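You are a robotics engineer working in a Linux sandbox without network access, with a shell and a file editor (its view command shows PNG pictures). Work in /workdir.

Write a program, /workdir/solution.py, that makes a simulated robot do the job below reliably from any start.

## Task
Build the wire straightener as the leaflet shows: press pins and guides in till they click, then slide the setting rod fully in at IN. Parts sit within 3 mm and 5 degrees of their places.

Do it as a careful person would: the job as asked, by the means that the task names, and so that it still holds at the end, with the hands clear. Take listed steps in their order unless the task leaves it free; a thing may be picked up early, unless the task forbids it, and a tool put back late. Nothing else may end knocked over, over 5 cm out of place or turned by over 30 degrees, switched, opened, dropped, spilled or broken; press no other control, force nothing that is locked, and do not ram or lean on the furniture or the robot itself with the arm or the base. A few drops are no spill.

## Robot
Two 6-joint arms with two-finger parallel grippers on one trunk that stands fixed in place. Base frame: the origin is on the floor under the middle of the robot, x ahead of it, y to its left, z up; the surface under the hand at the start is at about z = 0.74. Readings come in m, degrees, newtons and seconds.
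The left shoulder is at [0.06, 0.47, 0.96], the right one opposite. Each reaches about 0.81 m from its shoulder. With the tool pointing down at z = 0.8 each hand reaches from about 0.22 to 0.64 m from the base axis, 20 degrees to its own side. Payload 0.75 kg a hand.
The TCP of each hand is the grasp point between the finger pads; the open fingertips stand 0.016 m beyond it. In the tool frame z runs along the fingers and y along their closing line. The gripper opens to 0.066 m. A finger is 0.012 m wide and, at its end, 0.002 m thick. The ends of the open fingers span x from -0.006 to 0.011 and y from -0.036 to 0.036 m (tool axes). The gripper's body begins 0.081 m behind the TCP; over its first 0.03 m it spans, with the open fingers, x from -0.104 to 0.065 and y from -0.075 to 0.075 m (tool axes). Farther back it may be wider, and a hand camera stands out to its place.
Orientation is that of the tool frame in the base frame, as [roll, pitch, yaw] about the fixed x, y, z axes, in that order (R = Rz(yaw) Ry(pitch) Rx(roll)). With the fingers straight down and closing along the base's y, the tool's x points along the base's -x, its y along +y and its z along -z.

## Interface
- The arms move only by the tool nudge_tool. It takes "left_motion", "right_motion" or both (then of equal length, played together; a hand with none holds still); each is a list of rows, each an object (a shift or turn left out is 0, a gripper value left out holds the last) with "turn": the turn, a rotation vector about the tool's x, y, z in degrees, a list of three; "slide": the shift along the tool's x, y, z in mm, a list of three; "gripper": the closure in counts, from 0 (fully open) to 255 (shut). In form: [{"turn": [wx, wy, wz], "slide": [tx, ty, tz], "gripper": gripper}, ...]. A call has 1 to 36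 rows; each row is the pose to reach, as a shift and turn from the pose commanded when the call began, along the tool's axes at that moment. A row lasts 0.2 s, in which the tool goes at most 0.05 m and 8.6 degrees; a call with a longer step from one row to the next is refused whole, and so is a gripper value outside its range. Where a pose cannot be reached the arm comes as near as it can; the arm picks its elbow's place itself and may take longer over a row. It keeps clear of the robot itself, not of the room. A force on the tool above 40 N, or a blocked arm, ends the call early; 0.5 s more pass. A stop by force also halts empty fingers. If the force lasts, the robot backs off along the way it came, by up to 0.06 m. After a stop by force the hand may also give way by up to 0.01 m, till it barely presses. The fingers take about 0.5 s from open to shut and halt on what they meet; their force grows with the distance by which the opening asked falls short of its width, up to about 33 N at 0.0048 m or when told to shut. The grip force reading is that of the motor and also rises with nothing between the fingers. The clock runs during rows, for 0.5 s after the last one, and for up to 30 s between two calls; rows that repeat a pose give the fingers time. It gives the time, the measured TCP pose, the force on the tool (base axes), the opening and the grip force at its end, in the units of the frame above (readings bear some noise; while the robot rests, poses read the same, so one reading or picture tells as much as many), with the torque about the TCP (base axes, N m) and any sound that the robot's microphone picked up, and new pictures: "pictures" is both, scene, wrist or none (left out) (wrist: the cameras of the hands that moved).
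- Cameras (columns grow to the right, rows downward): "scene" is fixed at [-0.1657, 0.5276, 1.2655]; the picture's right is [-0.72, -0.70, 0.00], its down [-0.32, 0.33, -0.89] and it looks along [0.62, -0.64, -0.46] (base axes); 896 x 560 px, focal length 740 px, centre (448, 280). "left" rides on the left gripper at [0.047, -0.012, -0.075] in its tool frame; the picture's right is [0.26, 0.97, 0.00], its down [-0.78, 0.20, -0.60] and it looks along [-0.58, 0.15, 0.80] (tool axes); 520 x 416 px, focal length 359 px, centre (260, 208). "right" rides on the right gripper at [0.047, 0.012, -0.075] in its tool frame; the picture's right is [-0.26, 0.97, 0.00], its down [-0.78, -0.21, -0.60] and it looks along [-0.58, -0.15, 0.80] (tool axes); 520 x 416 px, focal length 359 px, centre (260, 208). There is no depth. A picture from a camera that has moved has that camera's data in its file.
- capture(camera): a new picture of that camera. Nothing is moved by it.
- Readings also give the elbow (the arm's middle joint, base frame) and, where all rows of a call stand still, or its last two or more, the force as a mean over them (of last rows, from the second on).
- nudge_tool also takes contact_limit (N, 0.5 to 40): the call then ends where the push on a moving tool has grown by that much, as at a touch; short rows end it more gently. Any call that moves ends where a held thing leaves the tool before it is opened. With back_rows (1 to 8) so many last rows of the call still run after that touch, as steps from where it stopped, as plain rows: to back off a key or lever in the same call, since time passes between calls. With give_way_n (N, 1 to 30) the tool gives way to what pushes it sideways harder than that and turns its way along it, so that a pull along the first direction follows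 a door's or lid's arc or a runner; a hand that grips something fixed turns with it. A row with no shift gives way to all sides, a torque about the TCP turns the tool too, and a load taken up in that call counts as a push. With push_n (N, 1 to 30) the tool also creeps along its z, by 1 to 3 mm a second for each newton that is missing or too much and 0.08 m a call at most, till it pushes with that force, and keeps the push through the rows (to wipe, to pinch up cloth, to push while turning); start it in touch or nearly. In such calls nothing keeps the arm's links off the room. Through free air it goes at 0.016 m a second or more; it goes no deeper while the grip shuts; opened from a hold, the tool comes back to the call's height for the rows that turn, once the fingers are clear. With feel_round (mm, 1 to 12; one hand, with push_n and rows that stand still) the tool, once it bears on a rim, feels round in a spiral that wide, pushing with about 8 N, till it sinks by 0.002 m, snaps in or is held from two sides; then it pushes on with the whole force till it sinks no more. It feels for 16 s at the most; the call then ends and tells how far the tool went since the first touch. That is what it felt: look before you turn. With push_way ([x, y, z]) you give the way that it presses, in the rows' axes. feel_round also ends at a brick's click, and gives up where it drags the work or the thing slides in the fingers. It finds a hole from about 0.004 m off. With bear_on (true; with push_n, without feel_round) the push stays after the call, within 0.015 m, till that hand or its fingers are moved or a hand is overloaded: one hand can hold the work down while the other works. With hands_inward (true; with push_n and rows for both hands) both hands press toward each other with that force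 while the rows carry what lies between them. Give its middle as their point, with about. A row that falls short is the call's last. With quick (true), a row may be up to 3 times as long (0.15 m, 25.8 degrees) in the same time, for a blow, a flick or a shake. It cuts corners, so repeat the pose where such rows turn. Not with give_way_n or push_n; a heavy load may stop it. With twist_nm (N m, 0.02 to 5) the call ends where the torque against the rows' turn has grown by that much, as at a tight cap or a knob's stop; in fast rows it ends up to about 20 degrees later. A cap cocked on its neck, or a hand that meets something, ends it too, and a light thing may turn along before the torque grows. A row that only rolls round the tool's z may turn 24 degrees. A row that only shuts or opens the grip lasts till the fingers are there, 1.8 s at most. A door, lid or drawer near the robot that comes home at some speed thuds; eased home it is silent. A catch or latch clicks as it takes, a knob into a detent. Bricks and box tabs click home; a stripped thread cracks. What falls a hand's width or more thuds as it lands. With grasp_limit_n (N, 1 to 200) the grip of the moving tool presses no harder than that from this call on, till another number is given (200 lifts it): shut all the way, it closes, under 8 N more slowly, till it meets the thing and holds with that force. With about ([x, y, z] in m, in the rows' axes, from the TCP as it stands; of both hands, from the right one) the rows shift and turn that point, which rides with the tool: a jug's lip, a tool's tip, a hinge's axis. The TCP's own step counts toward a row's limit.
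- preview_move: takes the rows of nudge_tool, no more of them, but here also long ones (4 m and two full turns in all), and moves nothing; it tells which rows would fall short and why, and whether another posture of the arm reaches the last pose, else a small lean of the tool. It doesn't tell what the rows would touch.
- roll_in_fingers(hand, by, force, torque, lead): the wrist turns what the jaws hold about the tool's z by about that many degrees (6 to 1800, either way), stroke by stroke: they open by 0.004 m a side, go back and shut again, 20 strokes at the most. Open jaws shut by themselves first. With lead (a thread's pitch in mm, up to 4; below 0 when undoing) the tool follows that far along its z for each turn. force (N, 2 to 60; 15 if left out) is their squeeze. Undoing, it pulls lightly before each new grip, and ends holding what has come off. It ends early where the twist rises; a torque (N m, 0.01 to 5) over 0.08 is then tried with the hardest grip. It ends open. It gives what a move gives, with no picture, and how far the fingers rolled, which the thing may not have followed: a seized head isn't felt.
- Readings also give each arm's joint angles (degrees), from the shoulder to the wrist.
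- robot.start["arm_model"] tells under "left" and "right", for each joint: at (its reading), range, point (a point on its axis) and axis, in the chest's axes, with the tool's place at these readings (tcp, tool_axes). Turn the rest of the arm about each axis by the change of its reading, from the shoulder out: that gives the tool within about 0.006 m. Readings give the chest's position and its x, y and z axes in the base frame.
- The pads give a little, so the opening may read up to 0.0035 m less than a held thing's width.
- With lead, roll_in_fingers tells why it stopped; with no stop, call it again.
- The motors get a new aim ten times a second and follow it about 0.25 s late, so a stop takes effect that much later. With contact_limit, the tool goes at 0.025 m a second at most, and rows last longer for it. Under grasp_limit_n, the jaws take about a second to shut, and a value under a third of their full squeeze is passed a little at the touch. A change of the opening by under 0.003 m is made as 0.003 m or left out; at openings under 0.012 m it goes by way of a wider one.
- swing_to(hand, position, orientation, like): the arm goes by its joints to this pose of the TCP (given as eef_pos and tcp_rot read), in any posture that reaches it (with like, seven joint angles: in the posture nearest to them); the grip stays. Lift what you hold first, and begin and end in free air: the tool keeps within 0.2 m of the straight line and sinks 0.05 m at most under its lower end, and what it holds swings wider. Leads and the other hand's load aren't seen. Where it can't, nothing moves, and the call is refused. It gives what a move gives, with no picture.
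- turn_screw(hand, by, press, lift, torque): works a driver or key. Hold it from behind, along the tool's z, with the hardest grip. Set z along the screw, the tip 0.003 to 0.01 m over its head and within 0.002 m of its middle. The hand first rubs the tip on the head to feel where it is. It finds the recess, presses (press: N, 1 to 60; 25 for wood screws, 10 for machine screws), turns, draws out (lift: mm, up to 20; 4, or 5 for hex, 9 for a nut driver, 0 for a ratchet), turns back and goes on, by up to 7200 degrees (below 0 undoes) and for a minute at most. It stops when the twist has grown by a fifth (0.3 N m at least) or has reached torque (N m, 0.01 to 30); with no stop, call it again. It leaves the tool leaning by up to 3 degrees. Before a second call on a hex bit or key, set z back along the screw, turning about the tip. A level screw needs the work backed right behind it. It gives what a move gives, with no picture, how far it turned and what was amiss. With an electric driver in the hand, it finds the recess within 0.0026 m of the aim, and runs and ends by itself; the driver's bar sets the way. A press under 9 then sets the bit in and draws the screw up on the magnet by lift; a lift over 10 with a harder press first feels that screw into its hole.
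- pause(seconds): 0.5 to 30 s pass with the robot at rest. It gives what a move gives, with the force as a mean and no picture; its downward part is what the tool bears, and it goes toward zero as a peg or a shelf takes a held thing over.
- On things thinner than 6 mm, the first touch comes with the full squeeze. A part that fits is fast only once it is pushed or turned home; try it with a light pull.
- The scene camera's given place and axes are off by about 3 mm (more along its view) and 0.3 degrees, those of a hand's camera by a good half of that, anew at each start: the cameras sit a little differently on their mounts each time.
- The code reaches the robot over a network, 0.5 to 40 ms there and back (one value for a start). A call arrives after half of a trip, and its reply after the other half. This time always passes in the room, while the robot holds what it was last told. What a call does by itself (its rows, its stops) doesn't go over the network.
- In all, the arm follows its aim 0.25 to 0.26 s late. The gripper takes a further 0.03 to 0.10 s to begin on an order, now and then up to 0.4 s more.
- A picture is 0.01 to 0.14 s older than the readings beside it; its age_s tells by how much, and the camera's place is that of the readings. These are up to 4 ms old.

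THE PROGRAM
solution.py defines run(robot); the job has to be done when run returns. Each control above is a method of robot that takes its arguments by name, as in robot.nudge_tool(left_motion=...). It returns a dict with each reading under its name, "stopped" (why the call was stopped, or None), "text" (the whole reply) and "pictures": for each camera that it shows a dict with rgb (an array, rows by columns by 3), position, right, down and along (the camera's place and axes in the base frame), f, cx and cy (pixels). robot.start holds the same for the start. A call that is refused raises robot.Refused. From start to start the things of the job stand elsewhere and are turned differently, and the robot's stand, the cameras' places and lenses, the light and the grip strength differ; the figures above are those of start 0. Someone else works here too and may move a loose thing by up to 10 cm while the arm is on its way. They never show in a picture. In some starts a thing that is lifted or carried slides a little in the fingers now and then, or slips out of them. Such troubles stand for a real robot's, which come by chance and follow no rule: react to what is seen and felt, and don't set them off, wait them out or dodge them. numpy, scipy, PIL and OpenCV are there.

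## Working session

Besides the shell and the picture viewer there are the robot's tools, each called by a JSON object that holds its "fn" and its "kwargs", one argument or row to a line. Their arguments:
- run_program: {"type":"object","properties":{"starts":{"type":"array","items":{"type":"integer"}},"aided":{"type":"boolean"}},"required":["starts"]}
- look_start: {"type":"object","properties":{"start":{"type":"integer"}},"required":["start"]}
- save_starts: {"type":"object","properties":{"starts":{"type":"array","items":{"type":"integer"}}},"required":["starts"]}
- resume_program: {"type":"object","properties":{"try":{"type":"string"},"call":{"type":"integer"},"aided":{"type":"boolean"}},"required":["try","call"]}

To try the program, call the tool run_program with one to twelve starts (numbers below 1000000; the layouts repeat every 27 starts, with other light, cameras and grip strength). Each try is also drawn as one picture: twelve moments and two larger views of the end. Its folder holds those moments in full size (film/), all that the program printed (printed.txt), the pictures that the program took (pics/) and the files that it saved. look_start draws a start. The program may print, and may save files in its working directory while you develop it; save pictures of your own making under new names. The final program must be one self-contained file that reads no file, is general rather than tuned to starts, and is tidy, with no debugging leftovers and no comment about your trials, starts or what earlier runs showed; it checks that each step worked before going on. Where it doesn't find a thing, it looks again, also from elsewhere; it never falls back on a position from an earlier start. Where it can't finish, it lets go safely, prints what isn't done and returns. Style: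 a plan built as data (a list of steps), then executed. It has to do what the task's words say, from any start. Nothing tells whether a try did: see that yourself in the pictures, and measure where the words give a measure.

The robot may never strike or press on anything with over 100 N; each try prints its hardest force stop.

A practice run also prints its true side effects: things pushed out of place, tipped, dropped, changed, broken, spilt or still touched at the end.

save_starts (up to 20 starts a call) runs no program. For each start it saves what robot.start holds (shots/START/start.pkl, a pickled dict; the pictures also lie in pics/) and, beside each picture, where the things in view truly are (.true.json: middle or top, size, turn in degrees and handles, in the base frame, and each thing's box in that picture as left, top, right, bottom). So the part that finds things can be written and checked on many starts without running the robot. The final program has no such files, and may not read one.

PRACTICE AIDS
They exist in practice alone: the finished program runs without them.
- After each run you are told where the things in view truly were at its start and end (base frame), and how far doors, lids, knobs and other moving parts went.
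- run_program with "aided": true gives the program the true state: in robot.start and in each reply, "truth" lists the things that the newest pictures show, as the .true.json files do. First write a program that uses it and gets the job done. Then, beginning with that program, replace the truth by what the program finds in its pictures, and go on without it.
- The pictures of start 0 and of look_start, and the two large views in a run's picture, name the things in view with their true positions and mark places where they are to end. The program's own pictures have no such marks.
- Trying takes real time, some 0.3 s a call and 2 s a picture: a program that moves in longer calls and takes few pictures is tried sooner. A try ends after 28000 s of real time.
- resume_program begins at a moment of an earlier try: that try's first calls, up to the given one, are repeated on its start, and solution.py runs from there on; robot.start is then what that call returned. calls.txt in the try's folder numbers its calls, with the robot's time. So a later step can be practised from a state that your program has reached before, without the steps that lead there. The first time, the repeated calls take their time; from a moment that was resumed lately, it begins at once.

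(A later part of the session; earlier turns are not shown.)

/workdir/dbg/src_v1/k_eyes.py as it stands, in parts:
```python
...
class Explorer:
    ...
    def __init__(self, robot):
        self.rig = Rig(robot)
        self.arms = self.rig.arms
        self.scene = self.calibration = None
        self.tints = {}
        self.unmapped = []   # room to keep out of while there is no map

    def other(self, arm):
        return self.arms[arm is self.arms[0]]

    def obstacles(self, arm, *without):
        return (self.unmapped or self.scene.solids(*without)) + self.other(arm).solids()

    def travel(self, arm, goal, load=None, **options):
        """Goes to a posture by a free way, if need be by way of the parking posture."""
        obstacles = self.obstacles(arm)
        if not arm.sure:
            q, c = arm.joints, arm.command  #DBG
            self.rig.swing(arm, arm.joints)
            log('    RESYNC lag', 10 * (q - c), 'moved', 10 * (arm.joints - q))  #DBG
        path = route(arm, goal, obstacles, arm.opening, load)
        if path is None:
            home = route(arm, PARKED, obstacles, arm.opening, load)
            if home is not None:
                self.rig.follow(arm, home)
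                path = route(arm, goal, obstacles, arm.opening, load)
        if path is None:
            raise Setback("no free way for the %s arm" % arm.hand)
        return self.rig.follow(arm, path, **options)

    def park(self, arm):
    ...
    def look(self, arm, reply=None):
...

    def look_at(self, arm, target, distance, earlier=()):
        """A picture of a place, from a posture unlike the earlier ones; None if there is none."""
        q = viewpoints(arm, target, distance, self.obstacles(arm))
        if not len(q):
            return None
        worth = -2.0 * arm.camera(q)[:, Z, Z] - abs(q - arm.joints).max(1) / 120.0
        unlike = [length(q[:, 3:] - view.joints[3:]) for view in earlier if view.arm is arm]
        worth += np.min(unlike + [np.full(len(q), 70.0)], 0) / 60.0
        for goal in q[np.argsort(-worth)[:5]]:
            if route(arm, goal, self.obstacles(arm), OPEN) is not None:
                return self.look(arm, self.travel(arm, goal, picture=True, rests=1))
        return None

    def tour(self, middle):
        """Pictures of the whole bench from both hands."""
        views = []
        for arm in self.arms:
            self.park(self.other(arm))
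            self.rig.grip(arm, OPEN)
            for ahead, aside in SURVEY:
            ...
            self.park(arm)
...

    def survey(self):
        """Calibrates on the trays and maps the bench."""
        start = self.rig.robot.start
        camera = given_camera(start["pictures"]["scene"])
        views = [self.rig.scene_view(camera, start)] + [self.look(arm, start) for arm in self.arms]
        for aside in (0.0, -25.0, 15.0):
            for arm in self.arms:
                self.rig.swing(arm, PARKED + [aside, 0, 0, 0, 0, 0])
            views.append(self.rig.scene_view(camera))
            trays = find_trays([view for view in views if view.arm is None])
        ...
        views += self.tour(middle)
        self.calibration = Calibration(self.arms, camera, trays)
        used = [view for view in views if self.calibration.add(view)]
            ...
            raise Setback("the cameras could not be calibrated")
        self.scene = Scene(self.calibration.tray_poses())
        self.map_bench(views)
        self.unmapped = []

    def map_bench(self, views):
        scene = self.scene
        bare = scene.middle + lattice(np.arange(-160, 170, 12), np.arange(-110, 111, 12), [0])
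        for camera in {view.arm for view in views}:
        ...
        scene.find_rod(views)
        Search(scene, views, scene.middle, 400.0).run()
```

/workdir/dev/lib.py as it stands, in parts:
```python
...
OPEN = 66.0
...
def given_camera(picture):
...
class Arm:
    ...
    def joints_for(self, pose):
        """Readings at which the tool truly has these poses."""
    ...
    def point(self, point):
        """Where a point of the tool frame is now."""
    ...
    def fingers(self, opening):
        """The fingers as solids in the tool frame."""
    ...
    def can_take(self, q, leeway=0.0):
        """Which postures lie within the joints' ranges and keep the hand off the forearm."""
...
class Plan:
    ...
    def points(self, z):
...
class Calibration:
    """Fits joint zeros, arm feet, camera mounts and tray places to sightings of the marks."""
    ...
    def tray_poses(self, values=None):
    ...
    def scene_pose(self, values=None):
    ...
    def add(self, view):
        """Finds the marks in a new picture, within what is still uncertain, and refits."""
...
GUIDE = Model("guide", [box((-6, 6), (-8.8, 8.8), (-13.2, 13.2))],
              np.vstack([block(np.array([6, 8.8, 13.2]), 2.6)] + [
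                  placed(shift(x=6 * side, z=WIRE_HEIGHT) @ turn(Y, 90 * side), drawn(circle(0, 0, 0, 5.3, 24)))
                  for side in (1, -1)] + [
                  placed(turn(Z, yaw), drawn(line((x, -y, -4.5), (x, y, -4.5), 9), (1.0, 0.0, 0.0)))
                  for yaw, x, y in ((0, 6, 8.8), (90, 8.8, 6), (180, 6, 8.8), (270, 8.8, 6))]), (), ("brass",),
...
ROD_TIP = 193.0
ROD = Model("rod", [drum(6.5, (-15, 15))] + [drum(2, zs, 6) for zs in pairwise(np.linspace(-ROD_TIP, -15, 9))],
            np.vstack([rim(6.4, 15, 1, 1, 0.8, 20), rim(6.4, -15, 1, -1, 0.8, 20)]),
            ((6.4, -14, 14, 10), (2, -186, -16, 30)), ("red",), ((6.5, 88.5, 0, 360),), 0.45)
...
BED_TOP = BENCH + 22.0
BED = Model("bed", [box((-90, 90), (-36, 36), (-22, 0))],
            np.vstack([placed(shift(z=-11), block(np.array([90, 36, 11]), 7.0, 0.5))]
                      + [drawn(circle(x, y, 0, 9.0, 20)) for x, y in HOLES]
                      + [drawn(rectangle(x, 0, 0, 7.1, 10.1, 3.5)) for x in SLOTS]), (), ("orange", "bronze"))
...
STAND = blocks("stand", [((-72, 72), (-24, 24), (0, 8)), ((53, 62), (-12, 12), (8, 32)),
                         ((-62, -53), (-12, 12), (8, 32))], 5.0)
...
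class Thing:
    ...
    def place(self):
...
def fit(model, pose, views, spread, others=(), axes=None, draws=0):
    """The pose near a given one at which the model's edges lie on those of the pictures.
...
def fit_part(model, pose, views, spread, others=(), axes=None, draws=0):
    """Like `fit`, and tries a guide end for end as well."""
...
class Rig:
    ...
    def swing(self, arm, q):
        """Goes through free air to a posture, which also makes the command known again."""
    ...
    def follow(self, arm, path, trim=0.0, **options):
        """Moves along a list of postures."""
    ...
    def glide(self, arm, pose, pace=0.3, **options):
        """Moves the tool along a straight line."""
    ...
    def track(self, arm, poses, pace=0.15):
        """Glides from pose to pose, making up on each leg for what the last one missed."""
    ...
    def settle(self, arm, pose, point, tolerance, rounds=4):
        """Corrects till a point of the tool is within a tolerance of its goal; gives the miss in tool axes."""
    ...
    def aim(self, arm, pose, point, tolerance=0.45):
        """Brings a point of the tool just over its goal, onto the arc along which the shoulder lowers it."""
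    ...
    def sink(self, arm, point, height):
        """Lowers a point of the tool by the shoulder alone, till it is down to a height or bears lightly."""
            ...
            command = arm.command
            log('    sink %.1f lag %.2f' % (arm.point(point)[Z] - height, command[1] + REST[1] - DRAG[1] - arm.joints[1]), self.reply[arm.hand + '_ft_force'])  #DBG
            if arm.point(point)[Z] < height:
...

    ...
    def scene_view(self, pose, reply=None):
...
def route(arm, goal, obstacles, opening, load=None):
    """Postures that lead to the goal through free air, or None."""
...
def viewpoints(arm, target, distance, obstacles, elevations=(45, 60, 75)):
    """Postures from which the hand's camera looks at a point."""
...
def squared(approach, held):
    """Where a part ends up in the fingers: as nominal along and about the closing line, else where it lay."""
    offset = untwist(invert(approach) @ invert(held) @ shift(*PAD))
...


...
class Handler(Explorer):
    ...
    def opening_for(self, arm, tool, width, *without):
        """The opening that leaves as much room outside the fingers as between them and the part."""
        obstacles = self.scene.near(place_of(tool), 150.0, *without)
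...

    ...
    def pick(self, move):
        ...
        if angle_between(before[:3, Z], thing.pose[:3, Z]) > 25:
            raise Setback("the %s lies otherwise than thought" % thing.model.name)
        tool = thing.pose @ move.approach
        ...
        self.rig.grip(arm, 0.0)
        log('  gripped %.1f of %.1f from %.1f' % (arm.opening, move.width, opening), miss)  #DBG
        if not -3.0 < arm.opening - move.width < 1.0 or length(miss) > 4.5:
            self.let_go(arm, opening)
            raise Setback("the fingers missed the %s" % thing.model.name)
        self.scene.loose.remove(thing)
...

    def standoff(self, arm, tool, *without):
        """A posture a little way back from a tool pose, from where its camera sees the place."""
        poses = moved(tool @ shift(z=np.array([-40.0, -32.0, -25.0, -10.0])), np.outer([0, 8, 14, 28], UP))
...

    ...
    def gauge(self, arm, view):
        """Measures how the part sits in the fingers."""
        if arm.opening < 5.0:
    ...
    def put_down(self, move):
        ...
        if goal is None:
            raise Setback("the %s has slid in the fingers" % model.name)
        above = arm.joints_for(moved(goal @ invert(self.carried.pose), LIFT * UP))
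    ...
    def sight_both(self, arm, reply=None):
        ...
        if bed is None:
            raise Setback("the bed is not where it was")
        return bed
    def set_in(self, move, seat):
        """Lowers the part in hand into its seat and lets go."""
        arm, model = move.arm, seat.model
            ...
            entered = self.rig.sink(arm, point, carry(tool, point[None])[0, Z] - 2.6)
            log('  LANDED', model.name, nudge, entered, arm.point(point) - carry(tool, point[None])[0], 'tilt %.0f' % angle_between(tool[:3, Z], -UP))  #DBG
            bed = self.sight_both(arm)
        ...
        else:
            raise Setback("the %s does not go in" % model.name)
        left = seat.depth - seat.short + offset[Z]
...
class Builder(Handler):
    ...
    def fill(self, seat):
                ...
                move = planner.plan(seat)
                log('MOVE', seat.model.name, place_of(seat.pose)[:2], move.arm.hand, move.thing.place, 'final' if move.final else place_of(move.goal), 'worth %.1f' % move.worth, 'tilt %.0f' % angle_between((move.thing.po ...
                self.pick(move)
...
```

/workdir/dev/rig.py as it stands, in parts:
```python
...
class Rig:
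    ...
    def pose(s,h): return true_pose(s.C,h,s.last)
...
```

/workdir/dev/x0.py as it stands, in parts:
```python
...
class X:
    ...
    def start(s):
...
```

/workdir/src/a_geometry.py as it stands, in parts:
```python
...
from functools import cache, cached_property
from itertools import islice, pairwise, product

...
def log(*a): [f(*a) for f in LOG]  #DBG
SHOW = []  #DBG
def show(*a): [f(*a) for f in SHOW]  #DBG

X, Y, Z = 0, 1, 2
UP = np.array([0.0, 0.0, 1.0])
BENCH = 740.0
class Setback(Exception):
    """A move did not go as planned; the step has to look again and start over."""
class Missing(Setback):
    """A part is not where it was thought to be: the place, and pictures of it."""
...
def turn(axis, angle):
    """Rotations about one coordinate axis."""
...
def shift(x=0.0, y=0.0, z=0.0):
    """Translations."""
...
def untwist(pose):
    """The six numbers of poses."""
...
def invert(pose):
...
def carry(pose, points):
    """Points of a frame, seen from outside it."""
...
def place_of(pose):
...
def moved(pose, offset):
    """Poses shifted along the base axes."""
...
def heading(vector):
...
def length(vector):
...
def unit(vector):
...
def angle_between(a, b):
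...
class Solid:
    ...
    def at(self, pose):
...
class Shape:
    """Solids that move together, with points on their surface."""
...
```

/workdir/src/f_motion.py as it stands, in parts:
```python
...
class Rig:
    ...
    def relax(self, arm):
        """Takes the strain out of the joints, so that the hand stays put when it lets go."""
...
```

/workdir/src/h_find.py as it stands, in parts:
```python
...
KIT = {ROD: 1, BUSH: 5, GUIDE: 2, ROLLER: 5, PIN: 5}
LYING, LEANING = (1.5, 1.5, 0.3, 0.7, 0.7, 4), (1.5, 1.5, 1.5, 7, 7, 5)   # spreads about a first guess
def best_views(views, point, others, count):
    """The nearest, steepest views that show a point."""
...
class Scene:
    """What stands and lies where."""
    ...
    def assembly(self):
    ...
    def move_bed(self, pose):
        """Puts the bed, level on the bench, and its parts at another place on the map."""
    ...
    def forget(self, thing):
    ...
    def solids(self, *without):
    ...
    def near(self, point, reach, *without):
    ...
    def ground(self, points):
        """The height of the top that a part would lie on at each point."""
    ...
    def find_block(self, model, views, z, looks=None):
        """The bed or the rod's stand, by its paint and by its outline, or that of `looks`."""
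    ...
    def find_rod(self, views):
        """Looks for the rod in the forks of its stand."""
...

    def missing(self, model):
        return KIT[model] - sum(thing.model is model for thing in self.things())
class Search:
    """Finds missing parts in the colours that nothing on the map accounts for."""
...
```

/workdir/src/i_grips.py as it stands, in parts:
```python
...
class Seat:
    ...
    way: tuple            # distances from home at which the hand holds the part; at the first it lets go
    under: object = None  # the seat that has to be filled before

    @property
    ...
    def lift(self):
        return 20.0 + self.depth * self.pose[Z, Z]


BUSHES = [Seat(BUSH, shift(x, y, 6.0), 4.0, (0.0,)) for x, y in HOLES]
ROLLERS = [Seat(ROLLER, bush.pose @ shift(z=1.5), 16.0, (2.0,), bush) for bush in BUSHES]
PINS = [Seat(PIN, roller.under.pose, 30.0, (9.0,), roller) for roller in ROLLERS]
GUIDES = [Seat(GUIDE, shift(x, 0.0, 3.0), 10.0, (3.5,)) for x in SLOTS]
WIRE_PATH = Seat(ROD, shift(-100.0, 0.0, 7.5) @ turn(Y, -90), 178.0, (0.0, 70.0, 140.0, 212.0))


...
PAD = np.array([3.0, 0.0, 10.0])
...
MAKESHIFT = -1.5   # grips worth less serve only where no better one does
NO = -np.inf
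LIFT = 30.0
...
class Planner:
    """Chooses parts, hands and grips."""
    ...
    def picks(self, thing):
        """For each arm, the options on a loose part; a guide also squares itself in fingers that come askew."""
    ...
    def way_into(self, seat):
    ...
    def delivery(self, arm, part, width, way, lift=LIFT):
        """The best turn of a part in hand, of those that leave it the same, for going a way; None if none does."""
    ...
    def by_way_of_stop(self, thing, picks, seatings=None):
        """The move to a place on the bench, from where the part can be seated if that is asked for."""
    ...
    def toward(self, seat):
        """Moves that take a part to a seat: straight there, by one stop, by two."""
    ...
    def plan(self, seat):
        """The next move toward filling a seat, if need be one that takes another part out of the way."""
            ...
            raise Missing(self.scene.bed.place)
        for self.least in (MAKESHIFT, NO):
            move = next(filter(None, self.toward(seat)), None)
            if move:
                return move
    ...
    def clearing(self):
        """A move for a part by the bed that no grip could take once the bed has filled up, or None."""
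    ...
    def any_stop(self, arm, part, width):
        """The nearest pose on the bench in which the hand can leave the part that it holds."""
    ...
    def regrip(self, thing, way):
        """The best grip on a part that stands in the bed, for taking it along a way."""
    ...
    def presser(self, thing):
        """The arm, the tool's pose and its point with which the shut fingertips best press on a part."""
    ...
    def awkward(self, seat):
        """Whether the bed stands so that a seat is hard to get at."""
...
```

View /workdir/start0/pics/000_scene.png

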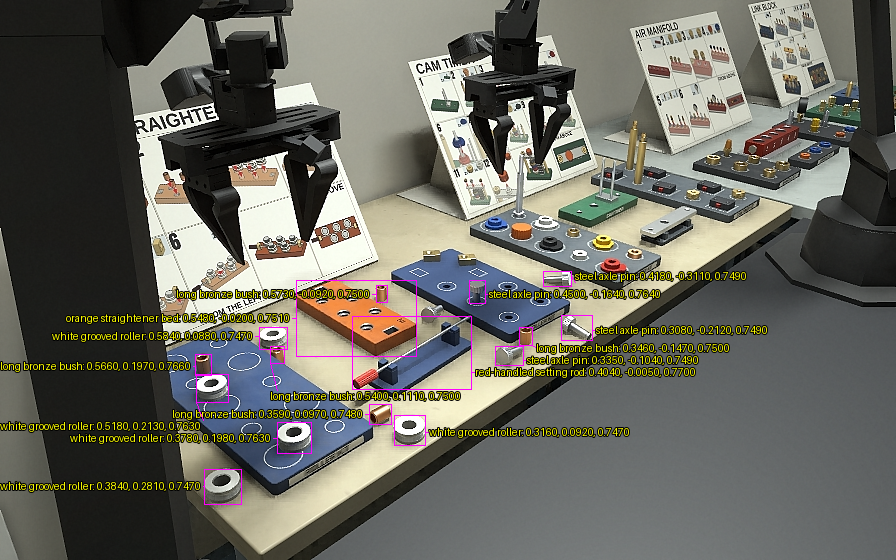

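```bash
cd /workdir; cat > src/m_work.py <<'EOF'


# ------------------------------------------------------------------ handling parts

STILL, SLID = (1.5, 0.6, 2, 0.6, 0.6, 0.6), (4, 0.8, 4, 1.5, 14, 1.5)   # spreads of a part in the fingers


@dataclass
class Hold:
    """A part in a hand."""
    arm: Arm
    part: Thing         # in the tool's frame
    width: float
    seat: Seat = None   # the seat that it has entered

    @property
    def thing(self):
        return Thing(self.part.model, self.arm.tool() @ self.part.pose)

    @property
    def shape(self):
        return Shape(carry(self.part.pose, self.part.model.shape.points), self.part.solids)

    def tool_for(self, pose):
        return pose @ invert(self.part.pose)

    def foot(self, pose):
        """The point of the tool frame that is the middle of the part's underside at a pose."""
        heights = carry(pose, self.part.model.shape.points)[:, Z]
        return self.shape.points[heights < heights.min() + 0.5].mean(0)


def squared(approach, held):
    """Where a part ends up in the fingers: as nominal along and about the closing line, else where it lay."""
    offset = untwist(invert(approach) @ invert(held) @ shift(*PAD))
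    return shift(offset[0], 0.0, offset[2]) @ turn(Y, offset[4]) @ shift(*-PAD) @ held


class Handler(Explorer):
    """Picks parts up and puts them down."""

    def __init__(self, robot):
        super().__init__(robot)
        self.hold = None
        self.aimed = []   # the arm with the tool pose that it last went for

    @cached_property
    def planner(self):
        return Planner(self.arms, self.scene)

    def obstacles(self, arm):
        return super().obstacles(arm) + (self.hold.thing.solids if self.hold and self.hold.arm is not arm else [])

    def opening_for(self, arm, tool, width, *without):
        """The opening that leaves as much room outside the fingers as between them and the part."""
        obstacles = self.scene.near(place_of(tool), 150.0, *without)
        extras = np.arange(4.0, 17.0, 2.0)
        gaps = [arm.gaps(moved(tool, 3.0 * UP)[None], width + extra, obstacles)[0] for extra in extras]
        return width + extras[np.argmax(np.minimum(extras / 2, gaps) + 0.01 * extras)]

    def standoff(self, arm, tool):
        """A posture a little way back from a tool pose, from where its camera sees the place."""
        poses = moved(tool @ shift(z=np.array([-40.0, -32.0, -25.0, -10.0, 0.0])), np.outer([0, 8, 14, 28, 30], UP))
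        q = arm.joints_for(poses)
        room = np.minimum(arm.gaps(poses, arm.opening, self.obstacles(arm)), 6.0)
        return q[np.argmax(np.where(arm.can_take(q), room, NO) - 0.5 * np.arange(len(q)))]

    def refit(self, thing, view):
        """Corrects a loose part's pose from a close picture; strikes it off the map if it is not there."""
        others = self.scene.near(thing.place, 120.0, thing)
        found = fit_part(thing.model, thing.pose, [view], (2, 2, 0.6, 1.5, 1.5, 4), others, draws=400)
        log('  refit', thing.model.name, place_of(found.pose) - thing.place, '%.2f %d' % (found.support, found.count))  #DBG
        show('refit', [view], thing.model, found.pose, others)  #DBG
        if found.support < thing.model.support - 0.05:
            self.scene.forget(thing)
            raise Missing(thing.place, view)
        before, thing.pose = thing.pose, found.pose
        if angle_between(before[:3, Z], found.pose[:3, Z]) > 25:
            raise Setback("the %s lies otherwise than thought" % thing.model.name)

    def grasp(self, move, locate):
        """Shuts the fingers on a part after a close look at it; gives the hold."""
        arm, thing = move.arm, move.thing
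        self.aimed = [(arm, thing.pose @ move.approach)]
        self.park(self.other(arm))
        self.rig.grip(arm, min(OPEN, move.width + 24.0))
        locate(thing, self.view_from(arm, self.standoff(arm, thing.pose @ move.approach)))
        tool = thing.pose @ move.approach
        askew = abs((move.approach @ move.held)[Y, Y]) < 0.99
        opening = self.opening_for(arm, tool, move.width + 4.0 * askew, thing)
        self.rig.grip(arm, opening)
        self.rig.track(arm, tool @ shift(z=np.array([-24.0, -12.0, 0.0])))
        miss = self.rig.settle(arm, tool, PAD, np.array([1.5, 0.25 * (opening - move.width), 1.5]))
        if length(miss) > 4.5:
            raise Setback("the fingers do not get to the %s" % thing.model.name)
        self.rig.grip(arm, 0.0)
        log('  gripped %.1f of %.1f from %.1f' % (arm.opening, move.width, opening), miss)  #DBG
        if not -3.0 < arm.opening - move.width < 1.0:
            raise Setback("the fingers missed the %s" % thing.model.name)
        return Hold(arm, Thing(thing.model, squared(move.approach @ invert(tool) @ arm.tool(), move.held)), move.width)

    def pick(self, move):
        self.hold = self.grasp(move, self.refit)
        self.scene.forget(move.thing)
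        self.lift()

    def lift(self):
        arm = self.hold.arm
        self.gauge([self.look(arm, self.rig.glide(arm, moved(arm.tool(), LIFT * UP), picture=True, rests=1))])

    def gauge(self, views, others=(), spread=STILL):
        """Measures how the part sits in the fingers."""
        hold, tool = self.hold, self.hold.arm.tool()
        if hold.arm.opening < 5.0:
            self.hold = None
            raise Missing(hold.thing.place, views[0])
        still, slid = (fit(hold.part.model, hold.thing.pose, views, spread, others, tool, draws)
                       for spread, draws in ((spread, 800), (SLID, 1500)))
        found = slid if slid.support > still.support + 0.08 else still
        log('  gauge', untwist(shift(*-PAD) @ invert(tool) @ found.pose @ invert(hold.part.pose) @ shift(*PAD)), '%.2f %.2f %d' % (still.support, slid.support, found.count))  #DBG
        show('gauge', views, hold.part.model, found.pose, others)  #DBG
        if found.support > 0.45:
            hold.part.pose = invert(tool) @ found.pose

    def face(self, way, lift=LIFT):
        """Of the frames that leave the part in hand the same, chooses the best for going a way."""
        hold = self.hold
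        turned = self.planner.delivery(hold.arm, hold.part, hold.width, way, lift)
        if turned is None:
            raise Setback("the %s has slid in the fingers" % hold.part.model.name)
        hold.part.pose = hold.part.pose @ invert(turned)
        self.aimed = [(hold.arm, hold.tool_for(way[0][0]))]

    def carry_over(self, pose, height):
        """Takes the part in hand to some height over a pose, and gives a picture from there."""
        hold = self.hold
        return self.view_from(hold.arm, hold.arm.joints_for(moved(hold.tool_for(pose), height * UP)), hold.shape)

    def put_down(self, stop):
        hold, arm = self.hold, self.hold.arm
        self.face([(stop,)])
        self.gauge([self.carry_over(stop, LIFT)])
        tool, foot = hold.tool_for(stop), hold.foot(stop)
        goal = carry(tool, foot[None])[0]
        self.rig.track(arm, moved(tool, np.outer([14, 3], UP)))
        self.rig.sink(arm, foot, goal[Z] - 2.0)
        thing = Thing(hold.part.model, moved(stop, (arm.point(foot) - goal) * [1, 1, 0]))
        self.refit(thing, self.release(thing))

    def release(self, thing):
        """Leaves the part in hand, puts it on the map as the given thing, and gives a picture of it."""
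        hold, self.hold = self.hold, None
        opening = self.opening_for(hold.arm, hold.arm.tool(), hold.width)
        if hold.seat:
            self.scene.fitted[hold.seat] = thing
        else:
            self.scene.loose.append(thing)
        return self.let_go(hold.arm, opening)

    def let_go(self, arm, opening):
        """Opens the fingers, draws them back and up, and gives a picture from there."""
        self.rig.relax(arm)
        self.rig.grip(arm, opening)
        tool = arm.tool()
        self.rig.glide(arm, moved(tool @ shift(z=-8.0), 8.0 * UP), 0.15)
        back = self.standoff(arm, moved(tool, 10.0 * UP))
        return self.look(arm, self.rig.follow(arm, back[None], pace=0.3, picture=True, rests=1))

    def come_clear(self):
        """Empties the hand and takes it out from among the parts."""
        hold, arm = self.hold, self.rig.working
        if hold and hold.seat:
            self.release(hold.thing)
        elif hold:
            if hold.thing.place[Z] < BENCH + 60.0:
                with suppress(Setback):
                    self.lift()
            if self.hold:
                self.put_down(self.planner.any_stop(hold.arm, hold.part, hold.width))
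        elif arm.point(PAD)[Z] < BENCH + 55.0:
            with suppress(Setback):
                self.let_go(arm, min(OPEN, arm.opening + 7.0))


# ------------------------------------------------------------------ fitting parts into the bed

BED_STILL, BED_PUSHED = (1.5, 1.5, 1.0, 0.3, 0.3, 0.5), (6, 6, 1.5, 0.4, 0.4, 3)
NUDGES = ((0, 0), (0, 0), (1.2, 0), (-1.2, 0), (0, 1.2), (0, -1.2))   # ahead and aside, try by try
GENTLY, FIRMLY = (2, 5, 8), (4, 8, 12, 16, 20, 24, 28, 31)            # newtons
TIP = np.array([[0.0, 0.0, -ROD_TIP]])


class Fitter(Handler):
    """Sets parts into the bed and checks them."""

    def __init__(self, robot):
        super().__init__(robot)
        self.clicked = set()   # seats whose part has been pressed home
        self.done = set()      # seats whose part was seen at home, and finished steps

    def sight_bed(self, view):
        """The bed's pose as a camera sees it."""
        scene, whole = self.scene, self.scene.assembly()
        others = scene.near(scene.bed.place, 200.0, *scene.work()) + (self.hold.thing.solids if self.hold else [])
        found = fit(whole, scene.bed.pose, [view], BED_STILL, others, draws=400)
        if found.support < 0.6:
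            pushed = fit(whole, scene.bed.pose, [view], BED_PUSHED, others, draws=1500)
            found = pushed if pushed.support > found.support + 0.03 else found
        log('  bed', untwist(invert(scene.bed.pose) @ found.pose), '%.2f %d' % (found.support, found.count))  #DBG
        show('bed', [view], whole, found.pose, others)  #DBG
        if found.support < 0.4:
            raise Setback("the bed is not where it was")
        return found.pose

    def follow_bed(self, view):
        """Like `sight_bed`, and brings the map up to date."""
        bed = self.sight_bed(view)
        self.scene.move_bed(bed)
        return bed

    def anchored(self, views, bed):
        """Those pictures that show the bed, with their cameras moved so that they show it at a pose."""
        shifted = []
        for view in views:
            with suppress(Setback):
                shifted.append(view.shifted(bed @ invert(self.sight_bed(view))))
        return shifted

    def measure(self, seat, pose, views):
        """A part near a pose at its seat, from anchored pictures."""
        others = self.scene.near(place_of(pose), 200.0, self.scene.fitted.get(seat))
        narrow, wide = (fit(seat.model, pose, views, spread, others, pose, draws) for spread, draws in (
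            ((0.4, 0.4, 2.0 + 0.4 * seat.way[0], 1, 1, 1), 500), ((3, 3, 4, 6, 6, 6), 1200)))
        found = wide if wide.support > narrow.support + 0.05 else narrow
        log('  CHECK', seat.model.name, np.array(seat.stance(invert(self.scene.bed.pose) @ found.pose)), '%.2f %.2f %d' % (narrow.support, wide.support, found.count))  #DBG
        show('check', views, seat.model, found.pose, others)  #DBG
        return found

    def judge(self, seat, found):
        """Notes from a measurement whether a part is at home, stands proud in its seat, or lies loose."""
        scene, thing = self.scene, self.scene.fitted[seat]
        height, miss, tilt = seat.stance(invert(scene.bed.pose) @ found.pose)
        self.done.discard(seat)
        thing.pose = found.pose
        if height > seat.depth + 1.0 or miss > 2.2 or tilt > 12.0:
            scene.forget(thing)
            scene.loose.append(thing)
        elif height < seat.leeway and tilt < 5.0 and (seat in self.clicked or not seat.clicks):
            thing.pose = scene.bed.pose @ seat.pose
            self.done.add(seat)

    def check(self, seat, view):
        """Judges a part that was just put into its seat; gives its pose as the camera sees it."""
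        correction = self.follow_bed(view) @ invert(self.scene.bed.pose)
        found = self.measure(seat, self.scene.fitted[seat].pose, [view.shifted(invert(correction))])
        if found.support < 0.5:
            raise Missing(place_of(found.pose), view)
        self.judge(seat, found)
        return correction @ found.pose

    def bear_down(self, seat, arm, tool, point, depth, forces):
        """Lands a point of the tool on its goal and bears down from there; gives how far it sank."""
        clicks = self.rig.clicks
        self.rig.aim(arm, tool, point)
        self.rig.sink(arm, point, carry(tool, point[None])[0, Z] - 2.6)
        log('  LANDED', seat.model.name, arm.point(point) - carry(tool, point[None])[0], 'tilt %.0f' % angle_between(tool[:3, Z], -UP))  #DBG
        try:
            return self.rig.bear_down(arm, tool, point, depth, forces)
        finally:
            log('  SUNK', arm.point(point) - carry(tool, point[None])[0], 'of %.1f' % depth, self.rig.clicks - clicks)  #DBG
            if self.rig.clicks > clicks:
                self.clicked.add(seat)

    def set_in(self, seat):
        """Lowers the part in hand into its seat and lets go."""
        hold, arm, mouth = self.hold, self.hold.arm, seat.pose @ shift(z=seat.depth)
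        self.face(self.planner.way_into(seat), seat.lift)
        view = self.carry_over(self.scene.bed.pose @ mouth, 18.0)
        self.gauge([view])
        bed = self.follow_bed(view)
        for ahead, aside in NUDGES:
            view = self.look(arm, self.rig.glide(
                arm, moved(hold.tool_for(bed @ mouth), 4.0 * UP), 0.15, picture=True, rests=1))
            self.gauge([view])
            bed = self.follow_bed(view)
            tool = hold.tool_for(bed @ mouth)
            forward = unit(tool[:3, X] * [-1, -1, 0])
            tool = moved(tool, ahead * forward + aside * np.cross(UP, forward))
            sunk = self.bear_down(seat, arm, tool, hold.foot(mouth), seat.depth - seat.way[0], GENTLY)
            if sunk > min(0.6 * seat.depth, 3.4):
                hold.seat = seat
                proud = max(seat.depth - sunk, 0.0) * seat.clicks
                self.check(seat, self.release(Thing(seat.model, self.scene.bed.pose @ seat.pose @ shift(z=proud))))
                return
            self.rig.glide(arm, moved(tool, 9.0 * UP), 0.15)
        raise Setback("the %s does not go in" % seat.model.name)

    def press(self, seat):
        """Presses a part that stands proud with the shut fingertips."""
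        thing = self.scene.fitted[seat]
        arm, tool, tip = self.planner.presser(thing)
        self.aimed, before = [(arm, tool)], thing.place
        self.park(self.other(arm))
        self.rig.grip(arm, 36.0)
        seen = self.check(seat, self.view_from(arm, self.standoff(arm, tool)))
        if seat in self.done or seat not in self.scene.fitted:
            return
        tool = moved(tool, place_of(seen) - before)
        height = seat.stance(invert(self.scene.bed.pose) @ thing.pose)[0]
        self.rig.grip(arm, 0.0)
        self.rig.track(arm, moved(tool, np.outer([14, 4], UP)))
        sunk = self.bear_down(seat, arm, tool, tip, height + 8.0, FIRMLY if seat.clicks else GENTLY)
        thing.pose = moved(thing.pose, -np.clip(height if seat in self.clicked else sunk, 0.0, max(height, 0.0)) * UP)
        self.rig.relax(arm)
        self.rig.glide(arm, moved(arm.tool(), 12.0 * UP), 0.15)
        self.rig.grip(arm, 36.0)
        self.check(seat, self.view_from(arm, self.standoff(arm, tool)))

    def post(self, arm, seat):
        """Brings a hand's camera to watch the rod's entry from the side; tells whether it could."""
        entry, holder = self.scene.bed.pose @ seat.pose, self.hold.arm
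        mouth = place_of(entry @ shift(z=-15.0))
        obstacles = self.obstacles(arm) + [solid.at(shift(*-60.0 * entry[:3, Z])) for solid in holder.solids()[:8]]
        self.rig.grip(arm, OPEN)
        q = np.vstack([viewpoints(arm, mouth, distance, obstacles, (30, 45, 60)) for distance in (190.0, 240.0, 290.0)])
        rays = place_of(arm.camera(q)) - mouth
        worth = (length(np.cross(unit(rays), entry[:3, Z])) - length(rays) / 500 - 0.3 * unit(rays)[:, Z]
                 + np.minimum(length(place_of(arm.tool(q)) - holder.point(PAD)), 300.0) / 600)
        for goal in q[np.argsort(-worth)[:8]]:
            if route(arm, goal, obstacles, OPEN) is not None:
                self.travel(arm, goal)
                return True
        return False

    def sight_rod(self, *sides):
        """Measures the rod in hand, also in pictures from the side; gives the bed's pose."""
        view = self.look(self.hold.arm)
        bed = self.follow_bed(view)
        views = [view] + self.anchored(sides, bed)
        work = [solid.at(bed @ invert(self.scene.bed.pose)) for thing in self.scene.work() for solid in thing.solids]
        self.gauge(views, work, STILL if len(views) == 1 else (1.5, 0.6, 1.5, 0.6, 2, 0.6))
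        log('  ROD', np.array(WIRE_PATH.stance(invert(bed) @ self.hold.thing.pose)), 'tip', carry(invert(bed) @ self.hold.thing.pose, TIP)[0] - [-85, 0, 7.5], 'bed', self.scene.bed.place, heading(bed[:3, X]), self.rig.reply[self.hold.arm.hand + '_ft_force'])  #DBG
        return bed

    def thread(self, seat):
        """Puts the tip of the rod in hand into the first guide, then slides the rod in."""
        hold, arm, witness = self.hold, self.hold.arm, self.other(self.hold.arm)
        self.face(self.planner.way_into(seat), seat.lift)
        self.gauge([self.carry_over(self.scene.bed.pose @ seat.pose @ shift(z=seat.way[-1]), 15.0)])
        posted = self.post(witness, seat)

        def sight():
            return self.sight_rod(self.look(witness) if posted else self.rig.scene_view(self.calibration.scene_pose()))

        def tool_at(bed, ahead):
            return hold.tool_for(bed @ seat.pose @ shift(z=seat.depth + np.array(ahead, float)))

        for _ in range(4):
            trim = 0.0
            for ahead in (30, 20, 12, 6):
                trim = self.rig.track(arm, tool_at(sight(), [ahead]), trim)
            bed = sight()
            self.rig.settle(arm, tool_at(bed, 6), carry(hold.part.pose, TIP)[0], 1.2)
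            trim = self.rig.track(arm, tool_at(bed, [1, -4, -10]), trim)
            bed = sight()
            left, miss, _ = seat.stance(invert(bed) @ hold.thing.pose)
            if left < seat.depth - 6.0 and miss < 2.5:
                hold.seat = seat
                self.park(witness)
                return self.slide(trim)
            self.rig.track(arm, tool_at(bed, [10, 30]))
        raise Setback("the rod does not go in")

    def slide(self, trim=0.0):
        """Slides the rod in hand home along the wire's path, and lets go."""
        hold, seat = self.hold, self.hold.seat
        before = np.inf
        while True:
            bed = self.sight_rod()
            left = seat.stance(invert(bed) @ hold.thing.pose)[0]
            if left < 0.5 or before - left < 0.5:
                break
            stations = np.linspace(left, max(left - 30.0, 8.0) if left > 12.0 else -2.5, 4)[1:]
            trim = self.rig.track(hold.arm, hold.tool_for(bed @ seat.pose @ shift(z=stations)), trim)
            before = left
        self.check(seat, self.release(Thing(ROD, self.scene.bed.pose @ invert(bed) @ hold.thing.pose)))

    def slide_on(self, seat):
        """Takes the rod again where it sticks out of the bed, and slides it further."""
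        thing = self.scene.fitted[seat]
        move = self.planner.regrip(thing, [(thing.pose, thing), (self.scene.bed.pose @ seat.pose, thing)])
        if move.worth == NO:
            raise Setback("the rod cannot be taken again")
        self.hold = self.grasp(move, self.refit)
        self.hold.seat = seat
        self.scene.forget(thing)
        self.slide()
EOF
cat > src/z_run.py <<'EOF'


# ------------------------------------------------------------------ the job

MOST_MOVES = 24   # for one seat, with those that mend setbacks


@dataclass(eq=False)
class Step:
    words: str
    action: Callable   # makes one move for a seat, or for the step if it has no seats
    seats: list = ()


class Builder(Fitter):
    """Works through the steps and mends what goes wrong."""

    def __init__(self, robot):
        super().__init__(robot)
        self.presses = Counter()

    def prepare(self, step):
        self.survey()
        self.done.add(step)

    def make_room(self, step):
        move = self.planner.clearing()
        if move:
            self.make(move)
        else:
            self.done.add(step)

    def make(self, move):
        """Picks a part up; tells whether it is still in hand and bound for the bed."""
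        log('MOVE', move.thing.model.name, move.arm.hand, move.thing.place, 'final' if move.stop is None else place_of(move.stop), 'worth %.1f' % move.worth, 'tilt %.0f' % angle_between((move.thing.pose @ move.approach)[:3, Z], -UP), 't %.0f' % self.rig.reply['time_s'])  #DBG
        self.pick(move)
        if move.stop is not None:
            self.put_down(move.stop)
        return move.stop is None

    def fetch(self, seat):
        """Makes one move toward a seat; tells whether its part is in hand now."""
        stretch = seat.model in (GUIDE, ROD) and self.planner.awkward(seat) and self.planner.haul()
        if stretch:
            self.haul(*stretch)
            return False
        return self.make(self.planner.plan(seat))

    def haul(self, move, beds):
        """Draws the bed over the bench by one of its pins."""
        log('HAUL', move.arm.hand, self.scene.bed.place, heading(self.scene.bed.pose[:3, X]), '->', place_of(beds[-1]), heading(beds[-1, :3, X]))  #DBG
        arm = self.grasp(move, lambda pin, view: self.follow_bed(view)).arm
        grip = invert(self.scene.bed.pose) @ arm.tool()
        self.rig.track(arm, moved(beds @ grip, 2.0 * UP))
        self.scene.move_bed(arm.tool() @ invert(grip))
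        self.follow_bed(self.let_go(arm, move.width + 12.0))
        log('  hauled', self.scene.bed.place, heading(self.scene.bed.pose[:3, X]))  #DBG

    def stand_in(self, seat):
        """One move for an upright part; one that will not be pressed home is taken out again."""
        thing = self.scene.fitted.get(seat)
        if thing is None:
            if self.fetch(seat):
                self.set_in(seat)
        elif self.presses[thing] < 3 or seat in self.clicked:
            self.presses[thing] += 1
            self.press(seat)
        else:
            self.scene.forget(thing)
            self.scene.loose.append(thing)

    def slide_in(self, seat):
        """One move for the rod."""
        if seat in self.scene.fitted:
            self.slide_on(seat)
        elif self.fetch(seat):
            self.thread(seat)

    def audit(self, views, seat):
        """Checks what stands loosely in the bed, and whether a lost part has fallen into the seat at hand."""
        scene = self.scene
        if seat not in scene.fitted and isinstance(seat, Seat) and scene.missing(seat.model):
            scene.fitted[seat] = Thing(seat.model, scene.bed.pose @ seat.pose @ shift(z=seat.way[0] * seat.clicks))
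        for seat, thing in reversed(list(scene.fitted.items())):
            if not (seat in self.clicked and seat in self.done) and all(top.under is not seat for top in scene.fitted):
                found = self.measure(seat, thing.pose, views)
                if found.support > 0.45:
                    self.judge(seat, found)
                elif found.count > 40 or seat not in self.done:
                    self.done.discard(seat)
                    scene.forget(thing)

    def review(self, views, middle, reach, seat):
        """Brings the map up to date from new pictures; tells whether nothing is lost."""
        scene = self.scene
        if not scene.refind_bed(views):
            return False
        self.audit(self.anchored(best_views(views, scene.bed.place + 15.0 * UP, (), 3), scene.bed.pose), seat)
        scene.weed(views)
        if scene.missing(ROD):
            scene.stand = scene.find_block(STAND, views, BENCH) or scene.stand
            scene.find_rod(views)
        Search(scene, views, middle, reach).run()
        log('REVIEW missing', [scene.missing(model) for model in KIT], 'bed', scene.bed.place, heading(scene.bed.pose[:3, X]))  #DBG
        return not any(map(scene.missing, KIT))

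    def recover(self, setback, seat):
        """Comes clear after a setback and looks about, farther afield if something is lost."""
        missing = isinstance(setback, Missing)
        place, *views = setback.args if missing else [self.rig.working.point(PAD)]
        self.planner.shunned += [] if missing else self.aimed
        self.aimed = []
        self.come_clear()
        views += self.pictures_of(place, 3)
        if length((place - self.scene.bed.place)[:2]) > 60.0:
            views += self.pictures_of(self.scene.bed.place, 2)
        if not (self.review(views, place, 140.0, seat)
                or self.review(views + self.tour(self.scene.middle), self.scene.middle, 400.0, seat)):
            log('STILL LOST')  #DBG
            self.scene.weed(views)

    def pending(self, plan):
        """What is left of the steps: a seat that is begun comes first, then the far before the near."""
        def rank(seat):
            return self.scene and (seat not in self.scene.fitted, -(self.scene.bed.pose @ seat.pose)[X, 3]) or ()

        return [(step, goal) for step in plan for goal in sorted(step.seats, key=rank) or [step]
                if goal not in self.done]

    def execute(self, plan):
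        """Works through the steps, going back to any that has come undone."""
        moves, setback = Counter(), None
        while self.pending(plan):
            step, goal = self.pending(plan)[0]
            moves[goal] += 1
            if moves[goal] > (MOST_MOVES if self.scene else 3):
                break
            try:
                if setback and self.scene:
                    self.recover(setback, goal)
                else:
                    CHECKPOINT(self, goal)  #DBG
                    step.action(self, goal)
                setback = None
            except Setback as trouble:
                log('SETBACK', type(trouble).__name__, trouble.args[0])  #DBG
                setback = trouble

    def withdraw(self):
        """Leaves both hands empty and clear."""
        for _ in range(3):
            with suppress(Setback):
                if self.scene:
                    self.come_clear()
                for arm in self.arms:
                    self.park(arm)
                return


PLAN = [Step("map the bench", Builder.prepare),
        Step("move parts away that the work would hem in", Builder.make_room),
        Step("set the five bushes into the bed", Builder.stand_in, BUSHES),
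        Step("put a roller on each bush", Builder.stand_in, ROLLERS),
        Step("press the five axle pins in till they click", Builder.stand_in, PINS),
        Step("press the two wire guides in till they click", Builder.stand_in, GUIDES),
        Step("slide the setting rod fully in at IN", Builder.slide_in, [WIRE_PATH])]


def run(robot):
    builder = Builder(robot)
    builder.execute(PLAN)
    builder.withdraw()
    left = Counter(step for step, _ in builder.pending(PLAN))
    for step, count in left.items():
        print("Not done: %s%s." % (step.words, " (%d left)" % count if len(step.seats) > 1 else ""))
    if not left:
        print("The wire straightener is built.")
EOF
python - <<'EOF'
import re
def sub(f,a,b,n=1):
    s=open(f).read(); assert a in s,(f,a); open(f,'w').write(s.replace(a,b,n))
sub('src/a_geometry.py',"def show(*a): [f(*a) for f in SHOW]  #DBG\n","def show(*a): [f(*a) for f in SHOW]  #DBG\ndef CHECKPOINT(*a): pass  #DBG\n")
f='src/i_grips.py'
sub(f,'''    under: object = None  # the seat that has to be filled before
''','''    leeway: float         # up to which distance from home a part counts as being there
    under: object = None  # the seat that has to be filled before
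''')
sub(f,'''        return 20.0 + self.depth * self.pose[Z, Z]
''','''        return 20.0 + self.depth * self.pose[Z, Z]

    def stance(self, pose):
        """A part's distance from home, its miss at the seat's mouth and its tilt, from its pose in the bed."""
        local = invert(self.pose) @ pose
        mouth = self.model.shape.points[:, Z].min() + self.depth
        crossing = place_of(local) + local[:3, Z] * (mouth - local[Z, 3]) / local[Z, Z]
        return local[Z, 3], length(crossing[:2]), angle_between(local[:3, Z], UP)
''')
sub(f,"4.0, (0.0,))","4.0, (0.0,), 2.2)")
sub(f,"16.0, (2.0,), bush)","16.0, (2.0,), 2.8, bush)")
sub(f,"30.0, (9.0,), roller)","30.0, (9.0,), 3.5, roller)")
sub(f,"10.0, (3.5,))","10.0, (3.5,), 3.5)")
sub(f,"(0.0, 70.0, 140.0, 212.0))","(0.0, 70.0, 140.0, 212.0), 2.0)")
sub(f,'''        for self.least in (MAKESHIFT, NO):
            move = next(filter(None, self.toward(seat)), None)
''','''        strays = [thing for thing in self.scene.loose if self.scene.ground(thing.place[None])[0] == BED_TOP]
        for self.least in (MAKESHIFT, NO):
            moves = chain((self.by_way_of_stop(stray, self.picks(stray)) for stray in strays), self.toward(seat))
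            move = next(filter(None, moves), None)
''')
sub('src/a_geometry.py',"from itertools import islice","from itertools import chain, islice")
f='src/h_find.py'
sub(f,'''    def missing(self, model):''','''    def refind_bed(self, views):
        """Looks for the bed with its parts, first where it was; tells whether it was seen."""
        others = self.solids(*self.work())
        found = fit(self.assembly(), self.bed.pose, best_views(views, self.bed.place + 30.0 * UP, others, 4),
                    (6, 6, 0.5, 0.1, 0.1, 3), others, draws=1500)
        log('  refind bed', untwist(invert(self.bed.pose) @ found.pose), '%.2f %d' % (found.support, found.count))  #DBG
        bed = found if found.support > 0.5 else self.find_block(BED, views, BED_TOP, self.assembly())
        if bed:
            self.move_bed(bed.pose)
        return bed is not None

    def weed(self, views):
        """Strikes loose parts off the map that the pictures show not to be there."""
        for thing in self.loose:
            others = self.near(thing.place, 120.0, thing)
            found = fit(thing.model, thing.pose, best_views(views, thing.place, others, 3), LYING, others, draws=120)
            if found.count > 60 and found.support < thing.model.support - 0.12:
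                log('  weeded', thing.model.name, thing.place, '%.2f %d' % (found.support, found.count))  #DBG
                self.forget(thing)

    def missing(self, model):''')
f='src/k_eyes.py'
s=open(f).read()
s=s.replace('''        self.unmapped = []   # room to keep out of while there is no map
''','''        self.unmapped = []   # room to keep out of while there is no map
        self.camera = given_camera(robot.start["pictures"]["scene"])
        self.first_views = ([self.rig.scene_view(self.camera, robot.start)]
                            + [self.look(arm, robot.start) for arm in self.arms])
''')
s=s.replace('''    def obstacles(self, arm, *without):
        return (self.unmapped or self.scene.solids(*without)) + self.other(arm).solids()''','''    def obstacles(self, arm):
        return (self.scene.solids() if self.scene else self.unmapped) + self.other(arm).solids()''')
s=s.replace('''            self.rig.swing(arm, arm.joints)
''','''            with suppress(Setback):
                self.rig.swing(arm, arm.joints)
''')
s=s.replace('''        obstacles = self.obstacles(arm)
        if not arm.sure:''','''        if np.isnan(goal).any():
            raise Setback("out of reach")
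        obstacles = self.obstacles(arm)
        if not arm.sure:''')
s=s.replace('''    def look_at(self, arm''','''    def view_from(self, arm, goal, load=None):
        return self.look(arm, self.travel(arm, goal, load, picture=True, rests=1))

    def look_at(self, arm''')
s=s.replace("return self.look(arm, self.travel(arm, goal, picture=True, rests=1))","return self.view_from(arm, goal)")
s=s.replace('''    def tour(self, middle):''','''    def pictures_of(self, place, count):
        """Pictures of a place on the bench by the nearer hand."""
        arm = min(self.arms, key=lambda arm: length(arm.shoulder - place))
        self.park(self.other(arm))
        self.rig.grip(arm, OPEN)
        views = []
        for _ in range(count):
            views += filter(None, [self.look_at(arm, place * [1, 1, 0] + BED_TOP * UP, 240.0, views)])
        return views

    def tour(self, middle):''')
s=s.replace('''        start = self.rig.robot.start
        camera = given_camera(start["pictures"]["scene"])
        views = [self.rig.scene_view(camera, start)] + [self.look(arm, start) for arm in self.arms]
''','''        views = list(self.first_views)
''').replace("self.rig.scene_view(camera))","self.rig.scene_view(self.camera))").replace("Calibration(self.arms, camera, trays)","Calibration(self.arms, self.camera, trays)")
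s=s.replace('''        self.scene = Scene(self.calibration.tray_poses())
        self.map_bench(views)
        self.unmapped = []

    def map_bench(self, views):
        scene = self.scene
''','''        self.scene = self.map_bench(views)

    def map_bench(self, views):
        scene = Scene(self.calibration.tray_poses())
''')
s=s.replace('''        Search(scene, views, scene.middle, 400.0).run()
''','''        Search(scene, views, scene.middle, 400.0).run()
        return scene
''')
s=s.replace("self.rig.scene_view(self.calibration.scene_pose())","self.rig.scene_view(self.camera)")
open(f,'w').write(s)
sub('src/z_run.py','''        if not (self.review(views, place, 140.0, seat)
                or self.review(views + self.tour(self.scene.middle), self.scene.middle, 400.0, seat)):
            log('STILL LOST')  #DBG
            self.scene.weed(views)
''','''        if not self.review(views, place, 140.0, seat):
            self.review(views + self.tour(self.scene.middle), self.scene.middle, 400.0, seat)
''')
EOF
python dev/build.py && cd dev && python -c "import lib" && python -m pyflakes lib.py 2>&1 | head; cat ds.py | head -40
```

```text
python3.13: No module named pyflakes
from lib import *
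import pickle,time,glob,os
np.set_printoptions(linewidth=200,suppress=True,precision=2)
class FakeRobot:
    def __init__(s,st): s.start=st
def raw(s):
    st,log,T=pickle.load(open(glob.glob(f'/workdir/runs/008_start{s}/survey.pkl')[0],'rb'))
    rig=Rig(FakeRobot(st)); views=[]
    truth={}
    for t in T:
        for o in (t['things'] if isinstance(t,dict) else t or []): truth[(o['name'],tuple(o['centre']))]=o
    return st,log,rig,list(truth.values())
def mkviews(rig,log,scene):
    views=[]
    for h,q,p,qs in log:
        for a,qq in zip(rig.arms,qs): a.joints=qq
        views.append(rig.scene_view(scene,{'pictures':{'scene':p}}) if h=='scene' else rig.hand_view(rig.arms[h=='right'],{'pictures':{h:p}}))
    return views
def load(s):
    st,log,rig,truth=raw(s); vals,tr,cov=pickle.load(open(f'/workdir/dbg/cal_{s}.pkl','rb'))
    c=Calibration(rig.arms,given_camera(st['pictures']['scene']),tr); c.values=vals; c.covariance=cov
    for k,a in enumerate(rig.arms): a.errors=vals[18*k:18*k+18]
    return rig,c,mkviews(rig,log,c.scene_pose()),truth
STARTS=[0,1,4,7,8,10,16,20,25]
if __name__=='__main__':
  for s in STARTS:
    st,log,rig,truth=raw(s); t=time.time()
    views=mkviews(rig,log,given_camera(st['pictures']['scene']))
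    tr=find_trays([views[0],views[3]]); c=Calibration(rig.arms,views[0].pose,tr)
    ok=[c.add(v) for v in views]; med=c.polish(views)
    res=[]
    for v in views:
        m=c.misfit({v:c.sightings[v]},c.values); res.append('%d:%.2f'%(len(m),np.median(abs(m)) if len(m) else 0))
    print(s,''.join('x' if not o else '.' for o in ok),'%.3f %.1fs'%(med,time.time()-t),len(truth))
    if s in(0,7): print(' '.join(res)); print(c.values[:18],'\n',np.sqrt(np.diag(c.covariance))[:18])
    pickle.dump((c.values,tr,c.covariance),open(f'/workdir/dbg/cal_{s}.pkl','wb'))
```

```bash
cd /workdir; ls runs/016_start6 runs/015_start13; head -12 runs/016_start6/calls.txt | cut -c1-200; wc -l runs/016_start6/calls.txt; tail -2 runs/016_start6/log.txt; grep -c capture runs/016_start6/calls.txt; head -3 runs/015_start13/calls.txt | cut -c1-200
```

```text
runs/015_start13:
calls.txt
film
film.png
printed.txt
probe.pkl
solution.py

runs/016_start6:
calls.pkl
calls.txt
end.pkl
film
film.png
lib.py
log.txt
map.pkl
ov
pics
printed.txt
solution.py
1 1.8 s swing_to
2 3.6 s swing_to
3 3.6 s capture
4 6.0 s nudge_tool
5 9.6 s nudge_tool
6 11.4 s nudge_tool
7 13.2 s nudge_tool
8 15.0 s nudge_tool
9 17.8 s nudge_tool
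10 20.2 s nudge_tool
11 24.4 s nudge_tool
12 27.3 s nudge_tool
88 runs/016_start6/calls.txt
FAILED the bed is not where it was
END cpu 23 sim 184 calls 84
5
1 2.4 s swing_to
2 4.0 s swing_to
3 4.0 s capture
```

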